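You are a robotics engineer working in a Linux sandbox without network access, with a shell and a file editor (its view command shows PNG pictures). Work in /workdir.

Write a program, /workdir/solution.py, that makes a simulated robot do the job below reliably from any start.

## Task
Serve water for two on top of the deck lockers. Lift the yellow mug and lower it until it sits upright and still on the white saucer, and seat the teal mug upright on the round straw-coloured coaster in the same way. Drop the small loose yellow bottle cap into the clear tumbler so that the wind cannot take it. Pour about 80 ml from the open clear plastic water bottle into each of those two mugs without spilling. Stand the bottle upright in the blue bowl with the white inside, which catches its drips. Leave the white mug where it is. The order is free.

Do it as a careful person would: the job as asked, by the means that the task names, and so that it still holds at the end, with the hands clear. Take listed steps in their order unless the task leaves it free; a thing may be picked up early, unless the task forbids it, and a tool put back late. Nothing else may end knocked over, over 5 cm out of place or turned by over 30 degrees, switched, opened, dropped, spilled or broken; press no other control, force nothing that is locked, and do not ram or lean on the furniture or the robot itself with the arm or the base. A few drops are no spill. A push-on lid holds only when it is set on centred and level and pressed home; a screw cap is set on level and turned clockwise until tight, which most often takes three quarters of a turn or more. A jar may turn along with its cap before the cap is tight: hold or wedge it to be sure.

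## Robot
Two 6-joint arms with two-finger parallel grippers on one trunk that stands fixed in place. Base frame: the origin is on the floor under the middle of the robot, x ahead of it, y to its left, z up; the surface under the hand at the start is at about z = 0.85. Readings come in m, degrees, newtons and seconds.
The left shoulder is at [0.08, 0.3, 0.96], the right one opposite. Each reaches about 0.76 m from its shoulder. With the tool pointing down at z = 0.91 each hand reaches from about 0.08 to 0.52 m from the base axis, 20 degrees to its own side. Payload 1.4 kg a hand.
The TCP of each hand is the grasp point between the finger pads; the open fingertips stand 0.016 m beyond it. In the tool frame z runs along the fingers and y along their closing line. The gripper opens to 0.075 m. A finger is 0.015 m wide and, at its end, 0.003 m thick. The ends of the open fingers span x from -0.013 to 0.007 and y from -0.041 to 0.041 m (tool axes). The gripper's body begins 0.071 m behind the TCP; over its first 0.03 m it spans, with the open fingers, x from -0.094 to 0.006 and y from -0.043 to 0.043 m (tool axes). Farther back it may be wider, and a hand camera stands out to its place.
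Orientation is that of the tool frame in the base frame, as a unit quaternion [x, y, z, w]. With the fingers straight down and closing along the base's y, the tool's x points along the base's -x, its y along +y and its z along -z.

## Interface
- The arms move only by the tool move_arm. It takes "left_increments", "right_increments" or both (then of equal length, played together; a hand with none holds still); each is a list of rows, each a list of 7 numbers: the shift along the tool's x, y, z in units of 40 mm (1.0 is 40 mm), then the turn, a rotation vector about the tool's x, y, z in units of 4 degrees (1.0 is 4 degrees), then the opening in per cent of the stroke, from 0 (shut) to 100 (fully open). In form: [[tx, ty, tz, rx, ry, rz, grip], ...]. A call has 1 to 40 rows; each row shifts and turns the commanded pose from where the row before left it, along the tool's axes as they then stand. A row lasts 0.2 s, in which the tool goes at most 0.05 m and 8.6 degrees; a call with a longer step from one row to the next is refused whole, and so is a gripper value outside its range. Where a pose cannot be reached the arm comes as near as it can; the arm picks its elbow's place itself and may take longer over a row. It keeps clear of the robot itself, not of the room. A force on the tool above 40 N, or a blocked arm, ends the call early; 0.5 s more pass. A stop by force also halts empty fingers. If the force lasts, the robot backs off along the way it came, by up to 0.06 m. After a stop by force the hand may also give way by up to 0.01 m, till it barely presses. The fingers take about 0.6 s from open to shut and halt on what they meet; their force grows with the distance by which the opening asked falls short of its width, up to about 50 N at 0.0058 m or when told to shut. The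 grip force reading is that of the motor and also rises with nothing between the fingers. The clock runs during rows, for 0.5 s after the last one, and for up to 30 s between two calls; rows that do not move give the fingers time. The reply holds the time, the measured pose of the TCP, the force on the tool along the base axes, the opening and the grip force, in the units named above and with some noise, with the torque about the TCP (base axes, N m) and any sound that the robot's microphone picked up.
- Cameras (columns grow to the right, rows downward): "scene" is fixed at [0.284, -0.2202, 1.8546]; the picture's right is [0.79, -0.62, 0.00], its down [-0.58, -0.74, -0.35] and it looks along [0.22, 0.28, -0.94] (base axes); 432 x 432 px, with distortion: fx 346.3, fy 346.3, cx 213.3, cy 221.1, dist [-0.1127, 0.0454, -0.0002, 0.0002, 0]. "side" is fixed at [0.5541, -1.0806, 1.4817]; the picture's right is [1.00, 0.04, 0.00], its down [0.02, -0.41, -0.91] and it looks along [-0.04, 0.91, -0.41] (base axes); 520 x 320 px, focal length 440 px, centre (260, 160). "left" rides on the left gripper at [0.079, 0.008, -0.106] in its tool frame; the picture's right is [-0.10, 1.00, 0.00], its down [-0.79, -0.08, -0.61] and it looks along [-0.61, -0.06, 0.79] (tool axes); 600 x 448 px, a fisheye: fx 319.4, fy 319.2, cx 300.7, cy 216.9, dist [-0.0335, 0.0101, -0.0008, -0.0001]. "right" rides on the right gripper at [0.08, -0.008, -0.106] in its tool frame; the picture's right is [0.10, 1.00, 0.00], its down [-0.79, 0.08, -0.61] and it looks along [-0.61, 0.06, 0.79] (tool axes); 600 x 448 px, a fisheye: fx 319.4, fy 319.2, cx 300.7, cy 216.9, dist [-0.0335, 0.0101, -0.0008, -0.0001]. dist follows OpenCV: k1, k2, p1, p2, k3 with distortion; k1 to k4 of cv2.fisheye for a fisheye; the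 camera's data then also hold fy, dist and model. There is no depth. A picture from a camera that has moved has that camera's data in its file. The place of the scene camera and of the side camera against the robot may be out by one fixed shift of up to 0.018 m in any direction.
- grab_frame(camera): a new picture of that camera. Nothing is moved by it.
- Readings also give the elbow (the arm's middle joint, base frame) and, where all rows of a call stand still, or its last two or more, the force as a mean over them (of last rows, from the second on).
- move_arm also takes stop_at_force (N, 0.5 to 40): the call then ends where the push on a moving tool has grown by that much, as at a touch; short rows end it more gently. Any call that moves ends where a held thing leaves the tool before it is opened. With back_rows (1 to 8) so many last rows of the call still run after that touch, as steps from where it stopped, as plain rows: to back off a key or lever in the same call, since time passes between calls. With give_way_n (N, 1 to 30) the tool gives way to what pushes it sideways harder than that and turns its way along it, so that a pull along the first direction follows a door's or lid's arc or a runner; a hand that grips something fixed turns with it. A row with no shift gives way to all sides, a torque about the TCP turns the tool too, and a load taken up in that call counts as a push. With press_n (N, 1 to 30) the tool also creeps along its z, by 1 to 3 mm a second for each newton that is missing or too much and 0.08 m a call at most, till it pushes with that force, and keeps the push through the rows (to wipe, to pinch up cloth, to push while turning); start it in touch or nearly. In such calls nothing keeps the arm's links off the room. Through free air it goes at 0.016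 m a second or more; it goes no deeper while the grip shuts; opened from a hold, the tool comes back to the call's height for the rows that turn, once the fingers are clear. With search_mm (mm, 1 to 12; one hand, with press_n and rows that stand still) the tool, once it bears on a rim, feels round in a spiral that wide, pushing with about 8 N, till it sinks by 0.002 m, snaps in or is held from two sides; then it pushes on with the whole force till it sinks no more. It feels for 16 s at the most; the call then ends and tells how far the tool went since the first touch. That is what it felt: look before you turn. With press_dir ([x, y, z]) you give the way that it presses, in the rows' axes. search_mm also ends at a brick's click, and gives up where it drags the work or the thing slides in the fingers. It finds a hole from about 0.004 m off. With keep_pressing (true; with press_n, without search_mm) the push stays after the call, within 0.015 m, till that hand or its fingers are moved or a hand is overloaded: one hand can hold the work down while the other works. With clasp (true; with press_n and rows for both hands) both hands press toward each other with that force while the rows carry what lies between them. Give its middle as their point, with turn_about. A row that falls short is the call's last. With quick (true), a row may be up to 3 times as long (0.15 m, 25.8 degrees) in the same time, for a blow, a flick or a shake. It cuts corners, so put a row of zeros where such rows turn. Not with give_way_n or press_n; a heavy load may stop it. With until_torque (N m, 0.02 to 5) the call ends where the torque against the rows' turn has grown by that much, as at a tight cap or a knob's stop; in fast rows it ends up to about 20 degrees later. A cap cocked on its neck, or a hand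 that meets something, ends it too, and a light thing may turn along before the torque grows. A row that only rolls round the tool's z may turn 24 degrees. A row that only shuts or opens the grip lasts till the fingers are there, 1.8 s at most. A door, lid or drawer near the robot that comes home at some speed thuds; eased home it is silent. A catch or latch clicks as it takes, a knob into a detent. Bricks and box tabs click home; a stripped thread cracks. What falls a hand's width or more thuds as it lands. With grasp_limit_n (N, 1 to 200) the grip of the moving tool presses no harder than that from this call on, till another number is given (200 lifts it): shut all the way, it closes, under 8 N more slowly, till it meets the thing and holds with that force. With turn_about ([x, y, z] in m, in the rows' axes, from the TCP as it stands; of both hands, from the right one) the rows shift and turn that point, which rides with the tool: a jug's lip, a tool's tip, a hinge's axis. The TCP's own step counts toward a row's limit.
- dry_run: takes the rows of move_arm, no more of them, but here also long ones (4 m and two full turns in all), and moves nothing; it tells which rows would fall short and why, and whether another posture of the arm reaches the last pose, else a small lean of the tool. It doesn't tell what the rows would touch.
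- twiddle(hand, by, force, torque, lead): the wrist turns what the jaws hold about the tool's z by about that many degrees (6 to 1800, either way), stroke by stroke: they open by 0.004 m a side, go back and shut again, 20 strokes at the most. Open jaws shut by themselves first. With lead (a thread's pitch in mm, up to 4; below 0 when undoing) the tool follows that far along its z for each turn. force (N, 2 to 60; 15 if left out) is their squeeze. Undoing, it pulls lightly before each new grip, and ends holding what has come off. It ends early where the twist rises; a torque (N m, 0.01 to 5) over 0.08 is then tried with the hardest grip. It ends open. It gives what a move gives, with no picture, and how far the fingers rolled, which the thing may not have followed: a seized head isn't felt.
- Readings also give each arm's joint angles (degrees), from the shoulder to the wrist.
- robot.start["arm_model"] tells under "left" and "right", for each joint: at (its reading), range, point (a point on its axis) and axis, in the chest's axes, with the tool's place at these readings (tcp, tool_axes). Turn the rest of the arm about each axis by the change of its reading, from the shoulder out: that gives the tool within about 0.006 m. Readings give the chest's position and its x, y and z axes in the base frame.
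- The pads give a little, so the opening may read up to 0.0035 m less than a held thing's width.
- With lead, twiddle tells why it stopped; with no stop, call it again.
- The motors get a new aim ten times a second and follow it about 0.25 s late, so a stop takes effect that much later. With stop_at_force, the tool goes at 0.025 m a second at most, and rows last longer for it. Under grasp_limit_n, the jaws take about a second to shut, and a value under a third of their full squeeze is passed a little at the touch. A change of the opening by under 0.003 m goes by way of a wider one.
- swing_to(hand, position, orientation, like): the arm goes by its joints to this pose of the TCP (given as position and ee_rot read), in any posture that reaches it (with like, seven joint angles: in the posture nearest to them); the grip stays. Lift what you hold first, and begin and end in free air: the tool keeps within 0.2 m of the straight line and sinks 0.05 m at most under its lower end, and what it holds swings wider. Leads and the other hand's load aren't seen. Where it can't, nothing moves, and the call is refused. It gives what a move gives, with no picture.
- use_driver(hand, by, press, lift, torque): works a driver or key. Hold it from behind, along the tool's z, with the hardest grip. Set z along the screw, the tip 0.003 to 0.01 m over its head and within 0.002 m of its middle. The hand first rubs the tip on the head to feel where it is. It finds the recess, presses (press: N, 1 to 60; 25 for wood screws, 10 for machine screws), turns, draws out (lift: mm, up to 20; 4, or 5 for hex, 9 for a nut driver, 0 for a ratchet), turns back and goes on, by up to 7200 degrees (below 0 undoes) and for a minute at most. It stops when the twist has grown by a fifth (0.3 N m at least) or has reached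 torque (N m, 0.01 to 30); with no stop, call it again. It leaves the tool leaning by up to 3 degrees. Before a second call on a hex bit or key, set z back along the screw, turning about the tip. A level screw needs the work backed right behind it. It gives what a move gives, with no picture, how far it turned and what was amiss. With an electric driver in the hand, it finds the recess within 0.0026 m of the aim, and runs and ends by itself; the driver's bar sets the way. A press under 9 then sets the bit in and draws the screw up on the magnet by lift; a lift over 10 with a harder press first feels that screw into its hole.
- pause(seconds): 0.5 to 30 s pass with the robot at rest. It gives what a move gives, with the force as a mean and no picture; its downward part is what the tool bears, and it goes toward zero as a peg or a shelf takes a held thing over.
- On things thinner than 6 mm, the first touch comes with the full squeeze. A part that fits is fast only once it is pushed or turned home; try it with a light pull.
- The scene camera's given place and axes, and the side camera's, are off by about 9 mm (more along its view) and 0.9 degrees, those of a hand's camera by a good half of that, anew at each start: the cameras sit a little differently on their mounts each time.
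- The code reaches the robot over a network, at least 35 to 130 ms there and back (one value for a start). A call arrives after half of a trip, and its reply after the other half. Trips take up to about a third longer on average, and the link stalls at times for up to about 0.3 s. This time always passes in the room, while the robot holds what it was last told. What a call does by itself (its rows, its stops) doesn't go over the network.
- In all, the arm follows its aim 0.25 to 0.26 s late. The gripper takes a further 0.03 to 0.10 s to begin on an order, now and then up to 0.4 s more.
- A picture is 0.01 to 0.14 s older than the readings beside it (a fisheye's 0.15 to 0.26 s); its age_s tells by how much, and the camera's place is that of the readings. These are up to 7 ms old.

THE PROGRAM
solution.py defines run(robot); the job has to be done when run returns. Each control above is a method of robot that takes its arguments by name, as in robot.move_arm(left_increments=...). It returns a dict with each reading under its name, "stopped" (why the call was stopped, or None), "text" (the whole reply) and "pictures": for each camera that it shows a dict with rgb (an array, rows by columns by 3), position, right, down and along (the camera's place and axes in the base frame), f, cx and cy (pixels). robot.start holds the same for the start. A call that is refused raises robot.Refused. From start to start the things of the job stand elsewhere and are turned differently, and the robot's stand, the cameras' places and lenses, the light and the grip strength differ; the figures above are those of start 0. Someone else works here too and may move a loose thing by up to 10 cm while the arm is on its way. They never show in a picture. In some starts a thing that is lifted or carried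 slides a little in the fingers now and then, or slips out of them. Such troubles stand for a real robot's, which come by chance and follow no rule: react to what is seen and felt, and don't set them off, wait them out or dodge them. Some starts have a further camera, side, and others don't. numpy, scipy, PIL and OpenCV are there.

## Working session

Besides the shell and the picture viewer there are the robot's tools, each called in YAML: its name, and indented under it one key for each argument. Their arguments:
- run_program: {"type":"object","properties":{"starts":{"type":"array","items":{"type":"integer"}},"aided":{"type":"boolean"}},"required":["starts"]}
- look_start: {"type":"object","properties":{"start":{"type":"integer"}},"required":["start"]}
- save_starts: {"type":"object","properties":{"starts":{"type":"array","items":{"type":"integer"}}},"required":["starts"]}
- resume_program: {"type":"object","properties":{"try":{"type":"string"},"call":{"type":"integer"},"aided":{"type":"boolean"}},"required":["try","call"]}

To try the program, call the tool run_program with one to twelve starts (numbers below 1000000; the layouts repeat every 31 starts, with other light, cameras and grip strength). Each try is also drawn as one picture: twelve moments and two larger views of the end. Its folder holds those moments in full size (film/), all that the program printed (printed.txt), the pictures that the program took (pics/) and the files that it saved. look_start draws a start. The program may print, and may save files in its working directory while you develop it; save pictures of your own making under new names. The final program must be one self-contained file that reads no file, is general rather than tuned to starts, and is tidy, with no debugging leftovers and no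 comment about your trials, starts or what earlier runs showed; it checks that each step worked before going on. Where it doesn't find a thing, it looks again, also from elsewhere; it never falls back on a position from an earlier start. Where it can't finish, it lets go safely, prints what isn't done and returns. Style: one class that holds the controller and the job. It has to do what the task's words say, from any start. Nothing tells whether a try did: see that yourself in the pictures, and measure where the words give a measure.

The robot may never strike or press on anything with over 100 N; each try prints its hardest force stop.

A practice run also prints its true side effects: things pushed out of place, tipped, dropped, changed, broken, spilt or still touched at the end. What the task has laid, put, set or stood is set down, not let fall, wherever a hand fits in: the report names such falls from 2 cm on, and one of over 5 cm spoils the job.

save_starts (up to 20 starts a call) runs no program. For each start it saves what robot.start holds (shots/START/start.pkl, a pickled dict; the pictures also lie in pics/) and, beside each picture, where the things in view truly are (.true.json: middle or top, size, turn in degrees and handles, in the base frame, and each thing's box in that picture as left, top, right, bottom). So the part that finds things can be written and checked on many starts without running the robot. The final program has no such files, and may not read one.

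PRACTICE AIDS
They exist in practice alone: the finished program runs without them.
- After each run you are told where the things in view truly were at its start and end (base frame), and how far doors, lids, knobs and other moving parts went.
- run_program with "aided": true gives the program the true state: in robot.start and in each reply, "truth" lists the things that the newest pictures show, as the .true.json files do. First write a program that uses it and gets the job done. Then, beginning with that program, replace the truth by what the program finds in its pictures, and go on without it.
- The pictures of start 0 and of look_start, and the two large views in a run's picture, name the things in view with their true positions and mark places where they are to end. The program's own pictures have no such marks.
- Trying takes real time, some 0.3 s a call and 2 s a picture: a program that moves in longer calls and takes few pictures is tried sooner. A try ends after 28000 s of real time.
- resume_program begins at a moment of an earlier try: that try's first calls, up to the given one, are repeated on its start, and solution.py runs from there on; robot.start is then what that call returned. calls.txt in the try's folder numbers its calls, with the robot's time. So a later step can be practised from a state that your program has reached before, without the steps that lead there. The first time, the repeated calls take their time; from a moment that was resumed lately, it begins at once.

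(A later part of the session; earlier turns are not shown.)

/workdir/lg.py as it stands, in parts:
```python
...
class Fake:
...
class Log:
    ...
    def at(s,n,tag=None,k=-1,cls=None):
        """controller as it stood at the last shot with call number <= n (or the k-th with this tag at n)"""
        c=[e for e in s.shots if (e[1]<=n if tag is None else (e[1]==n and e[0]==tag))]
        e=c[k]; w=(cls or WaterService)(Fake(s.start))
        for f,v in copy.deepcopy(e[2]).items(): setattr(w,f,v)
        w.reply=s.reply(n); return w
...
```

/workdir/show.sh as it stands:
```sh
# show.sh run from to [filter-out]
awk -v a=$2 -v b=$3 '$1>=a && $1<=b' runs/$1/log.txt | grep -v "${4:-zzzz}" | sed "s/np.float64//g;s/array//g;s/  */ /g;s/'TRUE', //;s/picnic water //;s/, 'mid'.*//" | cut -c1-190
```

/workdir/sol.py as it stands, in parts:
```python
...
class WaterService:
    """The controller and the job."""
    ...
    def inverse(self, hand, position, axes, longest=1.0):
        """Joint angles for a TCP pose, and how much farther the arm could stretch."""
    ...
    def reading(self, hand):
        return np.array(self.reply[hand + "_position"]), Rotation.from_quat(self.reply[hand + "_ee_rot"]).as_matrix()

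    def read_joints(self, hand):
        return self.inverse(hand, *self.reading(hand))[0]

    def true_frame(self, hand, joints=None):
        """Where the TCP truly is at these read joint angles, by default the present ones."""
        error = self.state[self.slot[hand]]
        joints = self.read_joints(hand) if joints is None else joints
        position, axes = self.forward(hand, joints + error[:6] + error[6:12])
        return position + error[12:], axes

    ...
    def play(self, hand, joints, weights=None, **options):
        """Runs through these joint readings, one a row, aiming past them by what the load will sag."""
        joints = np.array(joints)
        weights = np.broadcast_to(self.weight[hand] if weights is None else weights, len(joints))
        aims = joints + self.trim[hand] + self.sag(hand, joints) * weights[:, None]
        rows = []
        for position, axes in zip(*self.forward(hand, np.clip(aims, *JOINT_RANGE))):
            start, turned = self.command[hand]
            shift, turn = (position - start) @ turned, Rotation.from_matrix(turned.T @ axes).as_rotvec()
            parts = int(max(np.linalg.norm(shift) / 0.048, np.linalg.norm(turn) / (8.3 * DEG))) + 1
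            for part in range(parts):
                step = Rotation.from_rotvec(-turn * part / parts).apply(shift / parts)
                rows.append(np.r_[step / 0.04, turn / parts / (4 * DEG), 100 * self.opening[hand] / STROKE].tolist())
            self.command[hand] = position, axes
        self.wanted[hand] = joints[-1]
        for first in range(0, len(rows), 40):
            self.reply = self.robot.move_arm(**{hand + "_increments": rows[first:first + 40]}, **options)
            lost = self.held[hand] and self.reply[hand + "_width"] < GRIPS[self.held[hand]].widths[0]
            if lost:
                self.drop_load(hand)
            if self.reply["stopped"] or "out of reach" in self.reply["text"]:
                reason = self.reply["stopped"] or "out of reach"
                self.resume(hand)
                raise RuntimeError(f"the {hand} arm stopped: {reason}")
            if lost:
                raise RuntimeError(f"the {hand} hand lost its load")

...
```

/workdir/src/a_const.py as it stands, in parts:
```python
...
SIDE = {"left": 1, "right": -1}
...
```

run_program:
  starts: [35,57,48,68,69,71,72,65]
  aided: true

```text
start 35: the program ran to its end; ended at 648 s after 309 calls; force stops 0; side effects: none; picture: runs/020_start35/film.png
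truly, at the start (base frame, m): mug middle [0.483, -0.003, 0.894], turned 142.0 degrees; woven coaster middle [0.708, 0.003, 0.852], turned 75.0 degrees; lid middle [0.468, 0.32, 0.856], turned 0.0 degrees; deck tumbler middle [0.492, 0.171, 0.896], turned -163.0 degrees; mug middle [0.602, 0.338, 0.894], turned -73.0 degrees; saucer middle [0.708, 0.162, 0.86], turned 96.0 degrees; picnic water bottle middle [0.547, -0.14, 0.956], turned 177.0 degrees; bowl middle [0.562, -0.348, 0.879], turned -33.0 degrees; mug middle [0.737, -0.37, 0.894], turned 0.0 degrees; deck cloth middle [0.631, -0.621, 0.853]; picnic mat middle [0.629, 0.629, 0.852]; towel locker door middle [0.419, 0.255, 0.47], turned to 0.0 degrees (shut 0.0, open 95.0); game locker door middle [0.419, -0.195, 0.47], turned to 0.0 degrees (shut 0.0, open 95.0)
truly, at the end (base frame, m): mug middle [0.695, 0.015, 0.899], turned 129.0 degrees; woven coaster middle [0.707, 0.003, 0.852], turned 75.0 degrees; lid middle [0.496, 0.171, 0.868], turned -23.0 degrees; deck tumbler middle [0.492, 0.171, 0.896], turned -163.0 degrees; mug middle [0.706, 0.144, 0.9], turned -100.0 degrees; saucer middle [0.708, 0.162, 0.86], turned 96.0 degrees; picnic water bottle middle [0.563, -0.345, 0.964], turned 151.0 degrees; bowl middle [0.562, -0.348, 0.879], turned -33.0 degrees
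truly, parts that move: towel locker door turns from 0 (shut) to 95 (open) degrees: 0 at the start, 0 to 0 on the way, 0 at the end; game locker door turns from 0 (shut) to 95 (open) degrees: 0 at the start, 0 to 0 on the way, 0 at the end
Water is served.

start 57: the program ran to its end; ended at 1103 s after 525 calls; force stops 0; side effects: spilled 28 ml or g; spilled 14 ml, which were soaked up; saucer was pushed out of place; something was spilt; picture: runs/020_start57/film.png
truly, at the start (base frame, m): mug middle [0.482, -0.104, 0.894], turned 157.0 degrees; woven coaster middle [0.749, -0.132, 0.852], turned 81.0 degrees; lid middle [0.481, 0.17, 0.856], turned 0.0 degrees; deck tumbler middle [0.438, 0.034, 0.896], turned 2.0 degrees; mug middle [0.649, 0.2, 0.894], turned 4.0 degrees; saucer middle [0.721, 0.02, 0.86], turned -174.0 degrees; picnic water bottle middle [0.677, -0.266, 0.956], turned -45.0 degrees; bowl middle [0.453, -0.487, 0.879], turned 40.0 degrees; picnic mat middle [0.579, 0.479, 0.852]; mug middle [0.75, -0.52, 0.894], turned 0.0 degrees; game locker door middle [0.369, -0.345, 0.47], turned to 0.0 degrees (shut 0.0, open 95.0)
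truly, at the end (base frame, m): mug middle [0.629, -0.166, 0.894], turned 139.0 degrees; woven coaster middle [0.752, -0.131, 0.852], turned 81.0 degrees; lid middle [0.439, 0.032, 0.868], turned -17.0 degrees; deck tumbler middle [0.438, 0.034, 0.896], turned 2.0 degrees; mug middle [0.681, 0.078, 0.896], turned -12.0 degrees; saucer middle [0.721, 0.015, 0.872], turned -179.0 degrees; picnic water bottle middle [0.451, -0.484, 0.965], turned -70.0 degrees; bowl middle [0.452, -0.486, 0.879], turned 40.0 degrees; picnic mat middle [0.579, 0.479, 0.852]
truly, parts that move: game locker door turns from 0 (shut) to 95 (open) degrees: 0 at the start, 0 to 0 on the way, 0 at the end; towel locker door turns from 0 (shut) to 95 (open) degrees: 0 at the start, 0 to 0 on the way, 0 at the end
190 s: the right arm stopped: stopped in row 10 (right hand): the arm was blocked; the commanded pose is now the measured one
425 s: the right arm stopped: stopped in row 2 (right hand): the arm was blocked; the commanded pose is now the measured one
651 s: the bottle does not show where it is believed to be
889 s: the right arm stopped: stopped in row 5 (right hand): the arm was blocked; the commanded pose is now the measured one
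924 s: the right arm stopped: stopped in row 4 (right hand): the arm was blocked; the commanded pose is now the measured one
953 s: the right arm stopped: stopped in row 6 (right hand): the arm was blocked; the commanded pose is now the measured one
1076 s: the left arm stopped: stopped in row 9 (left hand): the held thing left the tool; the commanded pose is now the measured one
LIMIT

start 48: the program ran to its end; ended at 1101 s after 472 calls; force stops 0; side effects: mug is still touched; picture: runs/020_start48/film.png
truly, at the start (base frame, m): mug middle [0.5, -0.017, 0.894], turned -171.0 degrees; woven coaster middle [0.703, -0.036, 0.852], turned -119.0 degrees; lid middle [0.466, 0.32, 0.856], turned 0.0 degrees; deck tumbler middle [0.479, 0.238, 0.896], turned 16.0 degrees; mug middle [0.562, 0.36, 0.894], turned -8.0 degrees; saucer middle [0.74, 0.182, 0.86], turned -139.0 degrees; picnic water bottle middle [0.57, -0.125, 0.956], turned 91.0 degrees; bowl middle [0.514, -0.246, 0.879], turned -1.0 degrees; mug middle [0.735, -0.37, 0.894], turned 0.0 degrees; deck cloth middle [0.631, -0.621, 0.853]; game locker door middle [0.419, -0.195, 0.47], turned to 0.0 degrees (shut 0.0, open 95.0); towel locker door middle [0.419, 0.255, 0.47], turned to 0.0 degrees (shut 0.0, open 95.0)
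truly, at the end (base frame, m): mug middle [0.682, -0.034, 0.899], turned -152.0 degrees; woven coaster middle [0.705, -0.035, 0.852], turned -119.0 degrees; deck tumbler middle [0.479, 0.238, 0.896], turned 16.0 degrees; mug middle [0.759, 0.186, 0.95], turned 28.0 degrees; saucer middle [0.74, 0.182, 0.86], turned -139.0 degrees; picnic water bottle middle [0.515, -0.244, 0.963], turned 81.0 degrees; bowl middle [0.514, -0.246, 0.879], turned -1.0 degrees
truly, parts that move: game locker door turns from 0 (shut) to 95 (open) degrees: 0 at the start, 0 to 0 on the way, 0 at the end; towel locker door turns from 0 (shut) to 95 (open) degrees: 0 at the start, 0 to 0 on the way, 0 at the end
637 s: the left arm has no free way
700 s: the left arm has no free way
752 s: the left arm has no free way
826 s: the bottle was not found
904 s: the bottle was not found
980 s: the bottle was not found
LIMIT

start 68: the program ran to its end; ended at 603 s after 297 calls; force stops 0; side effects: none; picture: runs/020_start68/film.png
truly, at the start (base frame, m): mug middle [0.523, 0.1, 0.894], turned 89.0 degrees; woven coaster middle [0.726, -0.029, 0.852], turned -100.0 degrees; lid middle [0.5, 0.405, 0.856], turned 0.0 degrees; deck tumbler middle [0.494, 0.282, 0.896], turned 74.0 degrees; mug middle [0.639, 0.395, 0.894], turned 0.0 degrees; saucer middle [0.694, 0.257, 0.86], turned 86.0 degrees; picnic water bottle middle [0.611, -0.012, 0.956], turned 95.0 degrees; bowl middle [0.568, -0.272, 0.879], turned 166.0 degrees; deck cloth middle [0.631, -0.571, 0.853]; mug middle [0.769, -0.285, 0.894], turned 0.0 degrees; towel locker door middle [0.419, 0.305, 0.47], turned to 0.0 degrees (shut 0.0, open 95.0); game locker door middle [0.419, -0.145, 0.47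], turned to 0.0 degrees (shut 0.0, open 95.0)
truly, at the end (base frame, m): mug middle [0.737, -0.012, 0.899], turned 64.0 degrees; woven coaster middle [0.727, -0.028, 0.852], turned -100.0 degrees; lid middle [0.497, 0.282, 0.868], turned 4.0 degrees; deck tumbler middle [0.494, 0.282, 0.896], turned 74.0 degrees; mug middle [0.712, 0.251, 0.9], turned -27.0 degrees; saucer middle [0.694, 0.257, 0.86], turned 86.0 degrees; picnic water bottle middle [0.572, -0.27, 0.963], turned 65.0 degrees; bowl middle [0.568, -0.272, 0.879], turned 165.0 degrees
truly, parts that move: towel locker door turns from 0 (shut) to 95 (open) degrees: 0 at the start, 0 to 0 on the way, 0 at the end; game locker door turns from 0 (shut) to 95 (open) degrees: 0 at the start, 0 to 0 on the way, 0 at the end
Water is served.

start 69: the program ran to its end; ended at 723 s after 350 calls; force stops 0; side effects: none; picture: runs/020_start69/film.png
truly, at the start (base frame, m): mug middle [0.494, 0.02, 0.894], turned 0.0 degrees; woven coaster middle [0.719, -0.02, 0.852], turned 107.0 degrees; lid middle [0.465, 0.32, 0.856], turned 0.0 degrees; deck tumbler middle [0.476, 0.12, 0.896], turned -1.0 degrees; mug middle [0.65, 0.333, 0.894], turned 100.0 degrees; saucer middle [0.611, 0.159, 0.86], turned -96.0 degrees; picnic water bottle middle [0.532, -0.096, 0.956], turned -3.0 degrees; bowl middle [0.534, -0.231, 0.879], turned -155.0 degrees; mug middle [0.734, -0.37, 0.894], turned 0.0 degrees; deck cloth middle [0.631, -0.621, 0.853]; picnic mat middle [0.629, 0.629, 0.852]; towel locker door middle [0.419, 0.255, 0.47], turned to 0.0 degrees (shut 0.0, open 95.0); game locker door middle [0.419, -0.195, 0.47], turned to 0.0 degrees (shut 0.0, open 95.0)
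truly, at the end (base frame, m): mug middle [0.736, -0.032, 0.899], turned -45.0 degrees; woven coaster middle [0.723, -0.018, 0.852], turned 106.0 degrees; lid middle [0.478, 0.116, 0.868], turned -32.0 degrees; deck tumbler middle [0.476, 0.12, 0.896], turned -1.0 degrees; mug middle [0.63, 0.16, 0.9], turned 5.0 degrees; saucer middle [0.611, 0.159, 0.86], turned -96.0 degrees; picnic water bottle middle [0.537, -0.231, 0.963], turned -7.0 degrees; bowl middle [0.534, -0.231, 0.879], turned -155.0 degrees
truly, parts that move: towel locker door turns from 0 (shut) to 95 (open) degrees: 0 at the start, 0 to 0 on the way, 0 at the end; game locker door turns from 0 (shut) to 95 (open) degrees: 0 at the start, 0 to 0 on the way, 0 at the end
674 s: the yellow mug is not over its place
Water is served.

start 71: the program ran to its end; ended at 668 s after 316 calls; force stops 0; side effects: none; picture: runs/020_start71/film.png
truly, at the start (base frame, m): mug middle [0.543, 0.05, 0.894], turned -11.0 degrees; woven coaster middle [0.736, -0.036, 0.852], turned 134.0 degrees; lid middle [0.5, 0.363, 0.856], turned 0.0 degrees; deck tumbler middle [0.484, 0.176, 0.896], turned 4.0 degrees; mug middle [0.668, 0.361, 0.894], turned -12.0 degrees; saucer middle [0.67, 0.212, 0.86], turned -92.0 degrees; picnic water bottle middle [0.517, -0.069, 0.956], turned 107.0 degrees; bowl middle [0.591, -0.259, 0.879], turned -50.0 degrees; mug middle [0.769, -0.327, 0.894], turned 0.0 degrees; deck cloth middle [0.631, -0.621, 0.853]; picnic mat middle [0.629, 0.629, 0.852]; towel locker door middle [0.419, 0.255, 0.47], turned to 0.0 degrees (shut 0.0, open 95.0); game locker door middle [0.419, -0.195, 0.47], turned to 0.0 degrees (shut 0.0, open 95.0)
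truly, at the end (base frame, m): mug middle [0.747, -0.051, 0.899], turned -47.0 degrees; woven coaster middle [0.738, -0.035, 0.852], turned 134.0 degrees; lid middle [0.486, 0.175, 0.868], turned -24.0 degrees; deck tumbler middle [0.484, 0.176, 0.896], turned 4.0 degrees; mug middle [0.674, 0.195, 0.9], turned -76.0 degrees; saucer middle [0.67, 0.212, 0.86], turned -92.0 degrees; picnic water bottle middle [0.588, -0.257, 0.963], turned 81.0 degrees; bowl middle [0.591, -0.259, 0.879], turned -50.0 degrees
truly, parts that move: towel locker door turns from 0 (shut) to 95 (open) degrees: 0 at the start, 0 to 0 on the way, 0 at the end; game locker door turns from 0 (shut) to 95 (open) degrees: 0 at the start, 0 to 0 on the way, 0 at the end
Water is served.

start 72: the program ran to its end; ended at 658 s after 319 calls; force stops 0; side effects: none; picture: runs/020_start72/film.png
truly, at the start (base frame, m): mug middle [0.51, -0.07, 0.894], turned -75.0 degrees; woven coaster middle [0.686, -0.106, 0.852], turned -57.0 degrees; lid middle [0.539, 0.27, 0.856], turned 0.0 degrees; deck tumbler middle [0.464, 0.163, 0.896], turned -9.0 degrees; mug middle [0.743, 0.268, 0.894], turned 84.0 degrees; saucer middle [0.7, 0.112, 0.86], turned 91.0 degrees; picnic water bottle middle [0.517, -0.187, 0.956], turned 171.0 degrees; bowl middle [0.651, -0.397, 0.879], turned 104.0 degrees; picnic mat middle [0.629, 0.579, 0.852]; game locker door middle [0.419, -0.245, 0.47], turned to 0.0 degrees (shut 0.0, open 95.0); mug middle [0.808, -0.42, 0.894], turned 0.0 degrees; towel locker door middle [0.419, 0.205, 0.47], turned to 0.0 degrees (shut 0.0, open 95.0); deck cloth middle [0.631, -0.671, 0.853]
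truly, at the end (base frame, m): mug middle [0.679, -0.122, 0.899], turned -89.0 degrees; woven coaster middle [0.686, -0.106, 0.852], turned -57.0 degrees; lid middle [0.467, 0.161, 0.868], turned -17.0 degrees; deck tumbler middle [0.464, 0.163, 0.896], turned -9.0 degrees; mug middle [0.707, 0.13, 0.9], turned 78.0 degrees; saucer middle [0.7, 0.112, 0.86], turned 91.0 degrees; picnic water bottle middle [0.648, -0.397, 0.963], turned 149.0 degrees; bowl middle [0.651, -0.397, 0.879], turned 104.0 degrees
truly, parts that move: game locker door turns from 0 (shut) to 95 (open) degrees: 0 at the start, 0 to 0 on the way, 0 at the end; towel locker door turns from 0 (shut) to 95 (open) degrees: 0 at the start, 0 to 0 on the way, 0 at the end
Water is served.

start 65: the program ran to its end; ended at 620 s after 297 calls; force stops 0; side effects: none; picture: runs/020_start65/film.png
truly, at the start (base frame, m): mug middle [0.469, 0.057, 0.894], turned 83.0 degrees; woven coaster middle [0.649, -0.092, 0.852], turned 178.0 degrees; lid middle [0.461, 0.32, 0.856], turned 0.0 degrees; deck tumbler middle [0.48, 0.192, 0.896], turned 172.0 degrees; mug middle [0.607, 0.331, 0.894], turned -43.0 degrees; saucer middle [0.639, 0.118, 0.86], turned -17.0 degrees; picnic water bottle middle [0.48, -0.084, 0.956], turned 180.0 degrees; bowl middle [0.564, -0.36, 0.879], turned 21.0 degrees; mug middle [0.73, -0.37, 0.894], turned 0.0 degrees; deck cloth middle [0.631, -0.621, 0.853]; picnic mat middle [0.629, 0.629, 0.852]; towel locker door middle [0.419, 0.255, 0.47], turned to 0.0 degrees (shut 0.0, open 95.0); game locker door middle [0.419, -0.195, 0.47], turned to 0.0 degrees (shut 0.0, open 95.0)
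truly, at the end (base frame, m): mug middle [0.656, -0.072, 0.899], turned 76.0 degrees; woven coaster middle [0.65, -0.09, 0.852], turned 178.0 degrees; lid middle [0.482, 0.191, 0.868], turned -21.0 degrees; deck tumbler middle [0.48, 0.192, 0.896], turned 172.0 degrees; mug middle [0.651, 0.103, 0.9], turned -57.0 degrees; saucer middle [0.639, 0.118, 0.86], turned -17.0 degrees; picnic water bottle middle [0.567, -0.357, 0.964], turned 145.0 degrees; bowl middle [0.564, -0.36, 0.879], turned 21.0 degrees
truly, parts that move: towel locker door turns from 0 (shut) to 95 (open) degrees: 0 at the start, 0 to 0 on the way, 0 at the end; game locker door turns from 0 (shut) to 95 (open) degrees: 0 at the start, 0 to 0 on the way, 0 at the end
Water is served.
```

```bash
cd /workdir; grep -n "!!\| pick \| seat \|prepare\| fill \|set_aside\|measure\|SLID\|aim_lip" runs/020_start57/log.txt | cut -d: -f2- | sed 's/RuntimeError//;s/; the commanded.*//;s/  */ /g' | uniq | cut -c1-110 | head -75
```

```text
 14 33.0 seat cap
 14 33.0 pick cap [446.8 35.8 930. ] None
 45 105.9 prepare teal mug
 45 105.9 prepare yellow mug
 45 105.9 pick yellow mug [548.2 68.7 850. ] .
 77 160.4 fill teal mug
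 77 160.4 pick bottle [ 462. -482.5 857. ]
 91 190.5 !! ('the right arm stopped: stopped in row 10 (right hand): the arm was blocked
 96 195.9 fill teal mug
 96 195.9 pick bottle [ 458.7 -483. 857. ]
106 226.0 aim_lip teal mug [ 538. 1781.9 35.9]
124 253.3 measure teal mug 0.0 W 4.6 tilt 67.3 [67]
128 267.4 measure teal mug 0.0 W 4.6 tilt 67.5 [67]
132 281.5 measure teal mug 0.0 W 4.6 tilt 67.2 [67]
136 295.0 measure teal mug 0.0 W 4.6 tilt 67.0 [67]
140 309.1 measure teal mug 31.3 W 4.6 tilt 67.3 [67]
146 322.3 measure teal mug 68.8 W 4.3 tilt 66.4 [67]
150 337.0 measure teal mug 71.4 W 3.9 tilt 66.8 [67]
154 350.7 measure teal mug 74.5 W 3.9 tilt 66.9 [67]
160 363.6 measure teal mug 85.4 W 3.9 tilt 66.5 [67]
161 374.3 fill yellow mug
161 374.3 pick bottle [ 459.5 -483.3 857. ]
165 384.2 SLID bottle
171 397.6 SLID bottle
174 408.1 aim_lip yellow mug [1080.7 2349.1 36.6]
178 410.2 SLID bottle
180 410.2 SLID bottle 0.004
184 420.0 !! ('the right arm stopped: stopped in row 2 (right hand): the arm was blocked
185 425.4 !! ('the right arm stopped: stopped in row 2 (right hand): the arm was blocked
191 436.8 fill yellow mug
191 436.8 pick bottle [ 459.9 -483.9 857. ]
201 467.8 aim_lip yellow mug [ 298. 1848.8 70.6]
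210 475.9 SLID bottle
218 494.1 SLID bottle
220 494.1 measure yellow mug 6.3 W 3.8 tilt 66.9 [66]
224 509.4 measure yellow mug 0.0 W 3.7 tilt 67.2 [66]
228 522.6 SLID bottle
230 522.6 measure yellow mug 42.2 W 3.7 tilt 68.5 [66]
230 522.6 aim_lip yellow mug [ 298. 1848.8 70.6]
240 535.6 SLID bottle
247 552.4 measure yellow mug 41.3 W 3.3 tilt 66.7 [61]
251 565.6 SLID bottle
253 565.6 measure yellow mug 42.1 W 3.3 tilt 69.3 [61]
253 565.6 aim_lip yellow mug [ 298. 1848.8 70.6]
263 578.3 SLID bottle
273 598.7 measure yellow mug 41.6 W 3.3 tilt 66.5 [57]
277 612.2 measure yellow mug 41.6 W 3.3 tilt 66.9 [57]
281 625.3 measure yellow mug 42.0 W 3.3 tilt 67.0 [57]
287 639.5 SLID bottle 0.004
287 639.5 measure yellow mug 61.0 W 3.3 tilt 60.9 [57]
288 650.8 !! ('the bottle does not show where it is believed to be')
296 662.0 fill yellow mug
296 662.0 pick bottle [ 461. -484.1 856.9]
307 693.8 aim_lip yellow mug [1059.5 2280.9 67.2]
314 696.9 SLID bottle 0.004
320 707.8 SLID bottle
322 707.8 SLID bottle 0.0
329 726.5 SLID bottle
331 726.5 measure yellow mug 233.1 W 3.2 tilt 71.6 [71]
332 736.5 seat bottle
332 736.5 pick bottle [ 461.5 -484.2 856.9] None
337 756.3 SLID bottle
342 763.4 SLID bottle
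343 763.4 NOSLIDE bottle 0.002
348 770.9 SLID bottle 0.0
353 778.0 NOSLIDE bottle 0.002
361 791.2 SLID bottle
362 791.2 NOSLIDE bottle 0.0
372 810.0 seat teal mug
372 810.0 pick teal mug [ 751.6 -128.1 854.9] None
399 864.8 SLID teal mug
404 870.9 SLID teal mug
414 888.7 !! ('the right arm stopped: stopped in row 5 (right hand): the arm was blocked
422 900.6 seat teal mug
422 900.6 pick teal mug [ 751.7 -127.3 854.9] None
```

View /workdir/runs/020_start57/film.png

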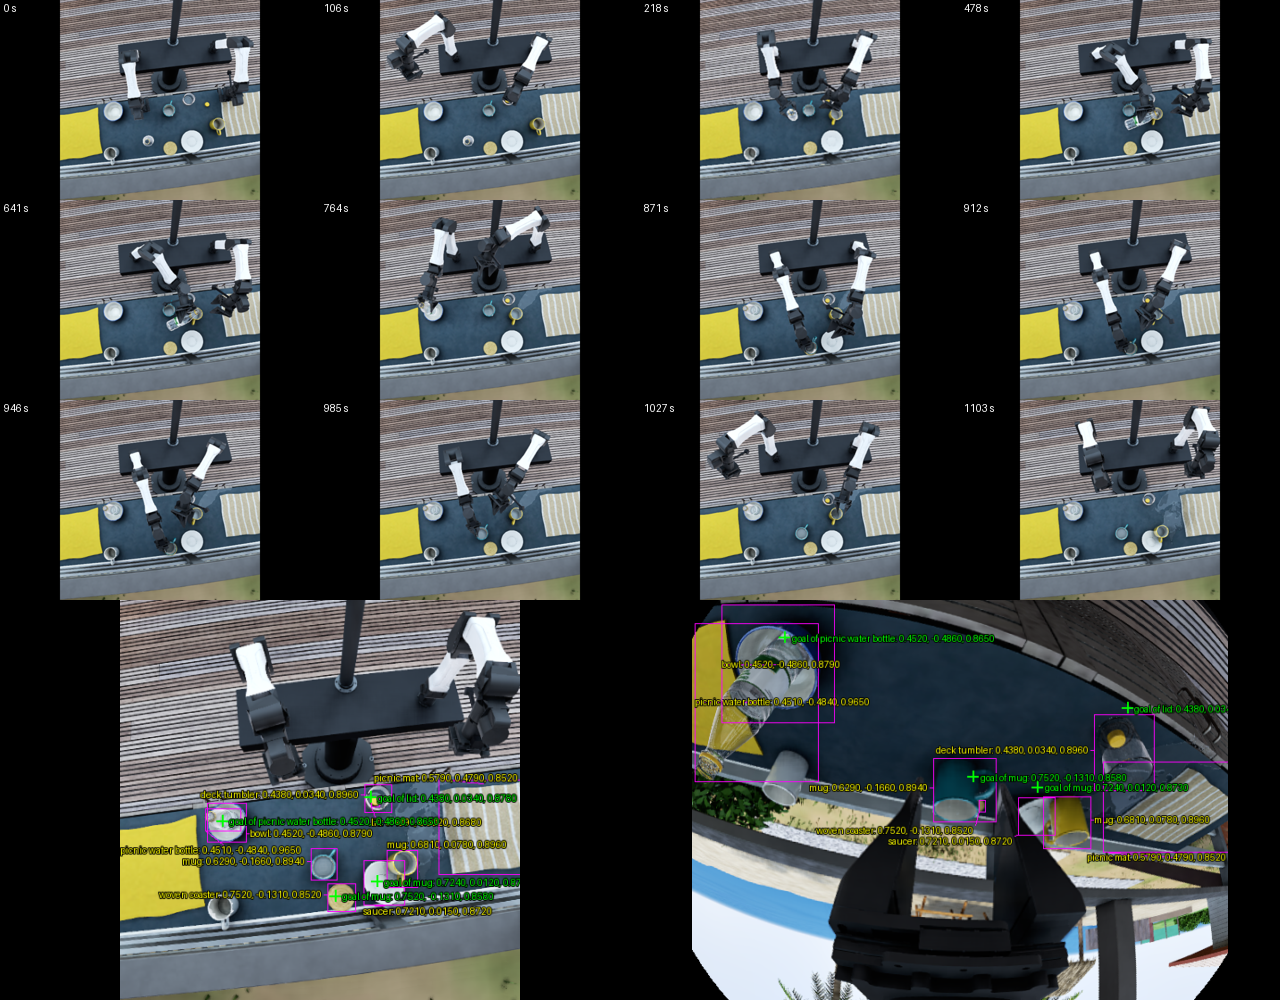

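```bash
cd /workdir && cat > bl.py <<'EOF'
"""bl.py run hand lo hi: commanded against measured for each move"""
from lg import *
L=Log(sys.argv[1]);hand=sys.argv[2];w=WaterService(Fake(L.start));p,A=w.reading(hand)
for n in sorted(L.calls):
    _,_,nm,k,r=L.calls[n]
    if nm=='swing_to' and k['hand']==hand: p=np.array(k['position']);A=Rotation.from_quat(k['orientation']).as_matrix()
    elif nm=='move_arm' and hand+'_increments' in k:
        rows=k[hand+'_increments'];path=[p]
        for row in rows: p=p+A@np.array(row[:3])*.04;A=A@Rotation.from_rotvec(np.radians(row[3:6])*4).as_matrix();path.append(p)
    else: continue
    if int(sys.argv[3])<=n<=int(sys.argv[4]):
        w.reply=r;q=w.reading(hand)[0];jc=w.inverse(hand,p,A)[0];j=w.read_joints(hand)
        print(n,nm[:4],len(rows),'at',q*1000,'R%.0f'%(1000*np.hypot(q[0]-.06,abs(q[1])-.3 if q[1]*SIDE[hand]>0 else abs(q[1])+.3)),'lead',(p-q)*1000,'dj',np.degrees(jc-j),'F',r[hand+'_wrist_force'],'W%.1f'%L.at(n).weight[hand],'v%.0f'%(np.linalg.norm(np.diff(path,axis=0),axis=1).max()*5000),'STOP' if r['stopped'] else '')
EOF
python bl.py 020_start57 right 86 101 | sed 's/  */ /g'; python bl.py 020_start57 right 168 186| sed 's/  */ /g';  python bl.py 020_start57 right 385 416| sed 's/  */ /g'
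```

```text
86 move 2 at [ 633.7 -261.9 966.1] R575 lead [ 0.8 -2.2 -3.6] dj [-0.3 0.4 -0.4 0.7 0.4 -0.6] F [-3.3, 0.9, 0.9] W0.0 v22 
88 move 7 at [ 667.3 -267.7 965.8] R608 lead [ 1.4 -1.4 -4.4] dj [-0.1 0.6 -0.7 1. -0.1 -0.3] F [-5.2, -0.5, 0.6] W0.0 v43 
89 move 7 at [ 667.8 -267.3 966.3] R609 lead [ 0.9 -1.8 -4.9] dj [-0.1 0.6 -0.4 0.4 -0.2 -0.1] F [-3.6, 0.3, 0.3] W0.0 v0 
90 move 10 at [ 664.3 -267. 968.4] R605 lead [11.5 0.9 80.8] dj [-0. -3.4 -2.1 -7.2 -0. 0.2] F [-1.7, 0.4, -1.1] W0.0 v92 STOP
91 swin 10 at [ 665.2 -267.1 972.4] R606 lead [ 9.9 0.9 51.1] dj [ 0.1 -1.7 -1.3 -5.6 -0.2 -0.1] F [-2.2, 0.2, -2.3] W4.6 v92 
98 move 10 at [ 576.9 -239.6 988.3] R520 lead [ 5.9 0.3 50.8] dj [-0.1 -2.5 -0.6 -5.9 0.4 -0.4] F [4.1, 0.9, -4.7] W4.6 v88 
101 move 9 at [ 516. -220.8 1007.8] R463 lead [ 3.9 -0. 37. ] dj [-0.2 -2. -0.5 -4.8 0.7 -0.3] F [4.6, 0.2, -4.9] W4.6 v58 
168 move 2 at [ 610.4 -10.1 1005.4] R622 lead [ 4.3 5. 25.3] dj [ 0.3 -0.7 -0.9 -3.4 0.1 0. ] F [-5.0, -2.0, -3.3] W3.8 v55 
174 move 24 at [616.4 -13.1 986.2] R626 lead [ 6.5 2.9 32.6] dj [ 0.2 -0.6 -0.5 -5. -0.6 -1.6] F [1.2, 0.0, -0.6] W3.8 v33 
175 move 2 at [615.8 -14.3 983.8] R625 lead [ 7. 2.6 30.8] dj [ 0.1 -0.4 -0.5 -5.1 -0.7 -1.6] F [0.2, 0.5, -1.7] W3.8 v22 
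176 move 2 at [615.8 -14.6 982. ] R625 lead [ 7.3 2.4 30.7] dj [ 0.1 -0.4 -0.5 -5.3 -0.9 -1.6] F [0.5, -0.2, -1.1] W3.8 v10 
181 move 3 at [616.9 -17.8 983.7] R624 lead [ 6.6 3.1 37.2] dj [ 0.1 -0.8 -0.6 -5.3 -0.5 -1.8] F [2.4, 0.9, -1.7] W3.8 v14 
182 move 2 at [617.1 -17.4 984.9] R625 lead [ 6.3 3.2 41.4] dj [ 0.2 -1.2 -0.8 -5.1 -0.5 -1.6] F [2.3, 1.0, -2.3] W3.8 v27 
183 move 2 at [610.5 -20.2 959.3] R618 lead [12.7 6.2 71.2] dj [ 0.2 -2.1 -1.4 -8.8 -1. -2.5] F [0.6, 0.1, -0.6] W3.8 v21 STOP
184 swin 2 at [611.2 -20.4 961.8] R618 lead [ 8.9 4.2 44.3] dj [-0. -1.5 -1.2 -4.4 -0.1 -1.1] F [-1.7, -0.7, -4.6] W3.8 v21 
185 move 24 at [ 611.2 -9.7 1021.9] R623 lead [ 6.6 1.1 31.8] dj [-0.3 -0.7 -1.3 -4.1 0.9 0.2] F [-11.3, -3.2, -3.9] W3.8 v163 
385 move 2 at [ 504.9 -137. 977.4] R474 lead [-0.5 -1.3 -5.8] dj [-0.3 0.6 0.5 -0.8 0.5 -0.2] F [-0.2, -0.5, 2.8] W0.0 v29 
387 move 5 at [ 504.2 -137.9 960.5] R473 lead [ 0.1 -0.8 -5.1] dj [-0.2 0.8 0.3 -0.8 0.5 -0.4] F [-0.7, 0.0, 2.6] W0.0 v27 
388 move 7 at [ 504.6 -137.3 963.2] R473 lead [-0.3 -1.4 -7.8] dj [-0.2 0.8 0.1 0.2 0.2 -0.3] F [-2.4, -0.3, 2.5] W0.0 v0 
389 move 10 at [ 503. -138.6 978.9] R471 lead [10. 4.5 42.1] dj [ 0. -1.7 -1.8 -3.8 0.2 0.5] F [0.5, 0.1, -7.0] W0.0 v72 
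390 move 2 at [ 502.9 -138.3 978.9] R471 lead [ 9.9 4.1 41. ] dj [-0. -1.7 -1.7 -3.6 0.2 0.5] F [0.4, -0.7, -5.6] W3.2 v6 
394 move 4 at [ 500.8 -139.3 983.7] R469 lead [ 9.8 4.7 41.6] dj [-0.1 -1.6 -1.6 -4.1 0.6 0.7] F [0.4, -0.4, -6.7] W3.2 v15 
395 move 2 at [ 501.9 -139.2 991.8] R470 lead [ 9.7 5.2 42.3] dj [-0.1 -1.4 -1.7 -4.3 0.8 0.6] F [0.0, 0.1, -6.4] W3.2 v44 
397 move 11 at [ 644.8 -152. 1002.7] R603 lead [11.7 0.2 33.4] dj [-0.4 -0.3 -1.8 -4. 0.3 0.7] F [-7.4, -1.3, -4.7] W3.2 v93 
401 move 9 at [ 733.8 -167. 1006.6] R687 lead [ 9.9 -0.6 38.7] dj [-0.2 -0.7 -1.9 -3.8 -0. 0.3] F [-9.5, -2.2, -5.3] W3.2 v82 
406 move 6 at [ 744.9 -169.5 1008.4] R697 lead [ 7.6 1.5 35.6] dj [-0.2 -0.8 -0.7 -5.3 0.6 0.8] F [-0.6, 1.1, -1.3] W3.2 v22 
410 move 4 at [ 745.1 -168.2 1005.9] R698 lead [ 8.7 2.5 39.5] dj [-0.1 -0.5 -1.5 -5.1 0.5 0.5] F [-7.1, -1.7, -2.9] W3.2 v8 
411 move 2 at [ 748.3 -168.3 997.1] R701 lead [ 8.3 3. 43.8] dj [-0.1 -0.9 -1.5 -5. 0.7 0.7] F [-4.4, -1.3, -3.2] W3.2 v27 
412 move 2 at [ 748.4 -167.9 998.7] R701 lead [ 7.9 3. 45.6] dj [-0.1 -1.1 -1.4 -5.2 0.9 0.8] F [-8.9, -1.9, -4.4] W3.2 v17 
413 move 5 at [ 744. -169.4 972.7] R696 lead [12.7 4.6 58.5] dj [-0.1 -1.4 -0.9 -8.6 0.8 1.3] F [0.0, 1.1, -1.1] W3.2 v22 STOP
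414 swin 5 at [ 744. -169. 974.5] R696 lead [ 7.6 2.2 41.2] dj [-0.1 -1.4 -0.9 -4.2 0.4 0.8] F [2.0, -0.2, -2.1] W3.2 v22 
```

```bash
cd /workdir && cat > bl2.py <<'EOF'
from lg import *
rows_=[]
for run in sys.argv[1:]:
  L=Log(run)
  for hand in SIDE:
    w=WaterService(Fake(L.start));p,A=w.reading(hand);last=None;R=[]
    sh=[e for e in L.shots]
    for n in sorted(L.calls):
        _,_,nm,k,r=L.calls[n]
        if nm=='swing_to' and k['hand']==hand: p=np.array(k['position']);A=Rotation.from_quat(k['orientation']).as_matrix()
        elif nm=='move_arm' and hand+'_increments' in k:
            for row in k[hand+'_increments']: p=p+A@np.array(row[:3])*.04;A=A@Rotation.from_rotvec(np.radians(row[3:6])*4).as_matrix()
        else: continue
        w.reply=r;e=[x for x in sh if x[1]<=n]
        if not e: continue
        w.state=e[-1][2]['state'];q,B=w.reading(hand);t,T=w.true_frame(hand)
        ang=lambda X:np.degrees(np.linalg.norm(Rotation.from_matrix(A.T@X).as_rotvec()))
        cur=[n,np.linalg.norm(p-q)*1000,ang(B),np.linalg.norm(p-t)*1000,ang(T),(t-q)[2]*1000]
        if r['stopped'] and 'blocked' in r['stopped']: print('  STOP',run,hand,n,'before',np.array(last[1:]))
        elif nm=='move_arm': R.append(cur)
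        last=cur
    R=np.array(R)
    if R[:,1].max()>40: print(run[:3],run[9:],hand[0],'max lead %.0f ang %.1f | true lead %.0f ang %.1f'%tuple(R[:,1:5].max(0)),'dz %.0f'%R[R[:,3].argmax(),5])
EOF
python bl2.py 020_start{57,35,48,68,69,71,72,65} 015_start{57,32,39,52} 011_start{0,1,12,24} 010_start{0,1,12,24} 2>&1 | cut -c1-120 | head -60
```

```text
020 57 l max lead 66 ang 10.5 | true lead 73 ang 13.4 dz -10
  STOP 020_start57 right 90 before [  5.3   0.7  27.9   6.7 -26.7]
  STOP 020_start57 right 183 before [ 42.    7.5  78.7  14.7 -36.7]
  STOP 020_start57 right 413 before [ 46.4   7.7  76.   15.1 -30.2]
  STOP 020_start57 right 431 before [ 62.9   8.8  93.   15.9 -29.8]
  STOP 020_start57 right 445 before [ 42.2   6.5  70.7  14.  -29.3]
020 57 r max lead 63 ang 9.1 | true lead 93 ang 16.1 dz -30
020 35 l max lead 51 ang 8.0 | true lead 72 ang 13.3 dz -22
020 35 r max lead 54 ang 8.8 | true lead 52 ang 7.4 dz 4
020 48 l max lead 59 ang 8.3 | true lead 60 ang 9.3 dz -2
020 48 r max lead 57 ang 9.0 | true lead 59 ang 9.5 dz -1
020 68 l max lead 50 ang 7.3 | true lead 47 ang 6.6 dz 3
020 68 r max lead 65 ang 9.3 | true lead 60 ang 8.4 dz 6
020 69 l max lead 42 ang 6.8 | true lead 56 ang 10.6 dz -14
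020 69 r max lead 55 ang 8.7 | true lead 54 ang 8.0 dz 3
020 71 l max lead 53 ang 7.9 | true lead 56 ang 8.8 dz -6
020 71 r max lead 61 ang 8.7 | true lead 44 ang 7.8 dz 20
020 72 l max lead 47 ang 6.9 | true lead 66 ang 11.6 dz -19
020 72 r max lead 53 ang 8.7 | true lead 45 ang 7.9 dz 12
020 65 r max lead 51 ang 8.8 | true lead 57 ang 9.4 dz -5
015 57 l max lead 61 ang 9.8 | true lead 71 ang 12.0 dz -13
  STOP 015_start57 right 103 before [  5.8   0.7  26.8   5.4 -25.5]
015 57 r max lead 52 ang 9.0 | true lead 80 ang 14.4 dz -28
015 32 l max lead 49 ang 7.0 | true lead 53 ang 8.2 dz -4
015 32 r max lead 55 ang 8.6 | true lead 48 ang 7.9 dz 11
015 39 l max lead 54 ang 7.8 | true lead 61 ang 9.3 dz -8
015 39 r max lead 57 ang 8.7 | true lead 60 ang 8.6 dz -2
015 52 l max lead 52 ang 7.2 | true lead 51 ang 7.0 dz 2
015 52 r max lead 58 ang 8.8 | true lead 63 ang 9.5 dz -5
011 0 l max lead 45 ang 7.0 | true lead 40 ang 5.6 dz 6
011 0 r max lead 49 ang 8.5 | true lead 44 ang 6.9 dz 6
011 1 l max lead 49 ang 6.4 | true lead 54 ang 7.9 dz -5
011 1 r max lead 62 ang 8.8 | true lead 59 ang 9.1 dz 8
011 12 l max lead 44 ang 7.5 | true lead 40 ang 9.2 dz 18
  STOP 011_start12 right 167 before [ 69.6  10.1  82.7  13.  -13.4]
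011 12 r max lead 70 ang 10.1 | true lead 83 ang 13.0 dz -13
011 24 l max lead 41 ang 6.4 | true lead 53 ang 9.6 dz -12
011 24 r max lead 50 ang 8.3 | true lead 52 ang 7.7 dz -2
```

```bash
cd /workdir && python bl.py 020_start57 right 415 447| sed 's/  */ /g'; bash show.sh 020_start57 190 290 'settle\|plan_\|travel\|look s' | sed 's/, \[0\.[0-9]*, [0-9.]*\]$//;s/load bottle//' | cut -c1-175 | head -64
```

```text
426 move 6 at [ 747.5 -168.7 985.1] R700 lead [ 4.5 3.9 60.6] dj [ 0.1 -3. -0.5 -5.1 0.7 0.5] F [7.8, 1.6, -3.7] W3.2 v68 
427 move 2 at [ 746.5 -167.2 996.4] R699 lead [ 3.4 3.9 62.7] dj [ 0.1 -3.1 -0.7 -4.9 0.7 0.5] F [9.3, 2.2, -2.9] W3.3 v68 
431 move 4 at [ 740.2 -169.6 973.8] R693 lead [11.5 7.2 86.1] dj [ 0.1 -3. -2.6 -7.3 1.1 1. ] F [0.4, -0.1, -0.9] W3.3 v6 STOP
432 swin 4 at [ 740.1 -169.2 975.4] R693 lead [ 7.9 2.2 41.3] dj [-0. -1.4 -1. -4.1 0.3 0.7] F [1.3, -0.3, -3.8] W3.3 v6 
445 move 6 at [ 741.6 -169.3 973.4] R694 lead [11. 6.4 73.2] dj [ 0.2 -2.5 -2.1 -6.5 0.7 0.6] F [-2.1, -0.7, -0.6] W3.3 v66 STOP
446 swin 6 at [ 741.9 -169.2 975.2] R694 lead [ 7.5 2.5 41.2] dj [ 0. -1.5 -0.9 -4. 0.1 0.6] F [-6.5, -2.3, -3.9] W3.3 v66 
191 436.8 look left bow43 sau99 tea69 whi71 tum96 yel93
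191 436.8 look right yel82 bot40
191 436.8  foot [630.2 -7. 50. ] tilt [-2.8 -0.1] inhand [91.5 3.9 24.4] [-55.1 -1.5 -15.8] W 3.8 w 57.9 ('bottle', [0.621, -0.012, 1.005], 'tilt', 5
191 436.8 things bow [ 459.9 -483.9] sau [723.7 22.3] tea [ 503.3 -109. ] coa [ 752.1 -128.3] whi [ 736.2 -515. ] tum [442.5 34.6] yel [547.4 67. ]
191 436.8 fill yellow mug
191 436.8 pick bottle [ 459.9 -483.9 857. ]
191 436.8 -> [([ 17.1, 105.9, 4. ]), ([ 527.4, 149.2, 1001.4, -58.4, 55.7, -117.5]), '.']
195 447.6 look right yel50 bot42
195 447.6  foot [648. -50.7 79.7] tilt [-0.8 0.7] inhand [90.9 4. 25. ] [-55. -1.6 -16.1] W 3.8 w 57.9 ('bottle', [0.641, -0.054, 1.035], 'tilt', 3
200 459.8 look left sau90 coa90 yel94 bot93
200 459.8 look right yel42 bot32
200 459.8  foot [576.1 -42.7 74.8] tilt [0.5 0.5] inhand [92.3 3.5 22.7] [-55.2 -1.3 -15.2] W 3.8 w 57.9 ('bottle', [0.573, -0.045, 1.029], 'tilt', 2
201 467.8 aim_lip yellow mug [ 298. 1848.8 70.6]
204 468.8 look right sau94 tea46 bot47
204 468.8 look left sau94 yel91 bot42
204 468.8  foot [ 607. -128. 96.9] tilt [-15.3 50. ] inhand [92.4 3.2 23. ] [-55.1 -0.9 -15.6] W 3.8 w 57.9 ('bottle', [0.573, -0.039, 0.992], 'tilt', 67
210 475.9 SLID bottle
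212 475.9 look right sau97 tea57 bot53
212 475.9 look left sau90 yel88 bot25
212 475.9  foot [ 598.7 -137.9 96.5] tilt [-11.8 51.8] inhand [95.4 -0.8 18.7] [-55.7 0.5 -13.6] W 3.8 w 57.9 ('bottle', [0.572, -0.043, 0.988], 'tilt', 68
214 483.1 splash . 81.3
218 494.1 SLID bottle
220 494.1 look left sau91 yel88 bot41
220 494.1 look right sau92 tea58 bot66
220 494.1  foot [ 604.7 -132.7 97.1] tilt [-14. 50.8] inhand [95.1 -1.1 18.3] [-55.8 1.8 -13.1] W 3.8 w 57.9 ('bottle', [0.573, -0.041, 0.992], 'tilt', 66
220 494.1 measure yellow mug 6.3 W 3.8 tilt 66.9 [66]
220 494.1 lip miss 3.7
220 494.1 splash . 83.5
224 509.4 look left sau90 yel91 bot39
224 509.4 look right sau97 tea48 bot62
224 509.4  foot [ 603.5 -134.8 95.9] tilt [-13.6 51.1] inhand [95.6 -0.7 18.9] [-55.7 1.7 -13.2] W 3.7 w 57.9 ('bottle', [0.573, -0.043, 0.99], 'tilt', 66
224 509.4 measure yellow mug 0.0 W 3.7 tilt 67.2 [66]
224 509.4 lip miss 4.2
224 509.4 splash . 85.7
228 522.6 SLID bottle
230 522.6 look left sau91 yel89 bot40
230 522.6 look right sau95 tea63 bot69
230 522.6  foot [ 604.7 -135.3 99.8] tilt [-13.6 51.5] inhand [96.5 -2. 17.3] [-55.8 3. -12.5] W 3.7 w 57.9 ('bottle', [0.574, -0.042, 0.994], 'tilt', 66
230 522.6 measure yellow mug 42.2 W 3.7 tilt 68.5 [66]
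230 522.6 lip miss 7.8
230 522.6 aim_lip yellow mug [ 298. 1848.8 70.6]
235 529.7 look right sau94 tea45 bot70
235 529.7 look left sau90 yel91 bot38
235 529.7  foot [ 606.1 -132.7 101. ] tilt [-14.2 51.5] inhand [96.6 -2.2 17.6] [-55.7 3.3 -12.9] W 3.3 w 57.9 ('bottle', [0.575, -0.04, 0.995], 'tilt', 66
240 535.6 SLID bottle
242 535.6 look right sau93 tea54 bot73
242 535.6 look left sau90 yel89 bot36
242 535.6  foot [ 605.9 -130.5 97.6] tilt [-14.7 50.8] inhand [96.1 -3.7 17.6] [-55.6 5. -12.9] W 3.3 w 57.9 ('bottle', [0.573, -0.04, 0.996], 'tilt', 63
243 541.3 splash . 85.3
247 552.4 look left sau91 yel91 bot37
247 552.4 look right tea49 bot68
247 552.4  foot [ 604.3 -134.1 95.7] tilt [-14.7 50.5] inhand [96.8 -4.2 17.8] [-55.5 5.5 -13.3] W 3.3 w 57.9 ('bottle', [0.572, -0.044, 0.995], 'tilt', 61
247 552.4 measure yellow mug 41.3 W 3.3 tilt 66.7 [61]
247 552.4 lip miss 2.1
247 552.4 splash . 87.5
251 565.6 SLID bottle
253 565.6 look left sau89 yel90 bot54
253 565.6 look right sau88 tea54 bot75
253 565.6  foot [ 602.6 -136.7 98.9] tilt [-12.7 52.1] inhand [97.4 -7.7 15. ] [-55.7 8.2 -10.8] W 3.3 w 57.9 ('bottle', [0.572, -0.043, 0.997], 'tilt', 61
253 565.6 measure yellow mug 42.1 W 3.3 tilt 69.3 [61]
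253 565.6 lip miss 10.2
253 565.6 aim_lip yellow mug [ 298. 1848.8 70.6]
258 573.3 look right sau67 tea38 yel70 bot65
258 573.3 look left sau90 yel89 bot37
```

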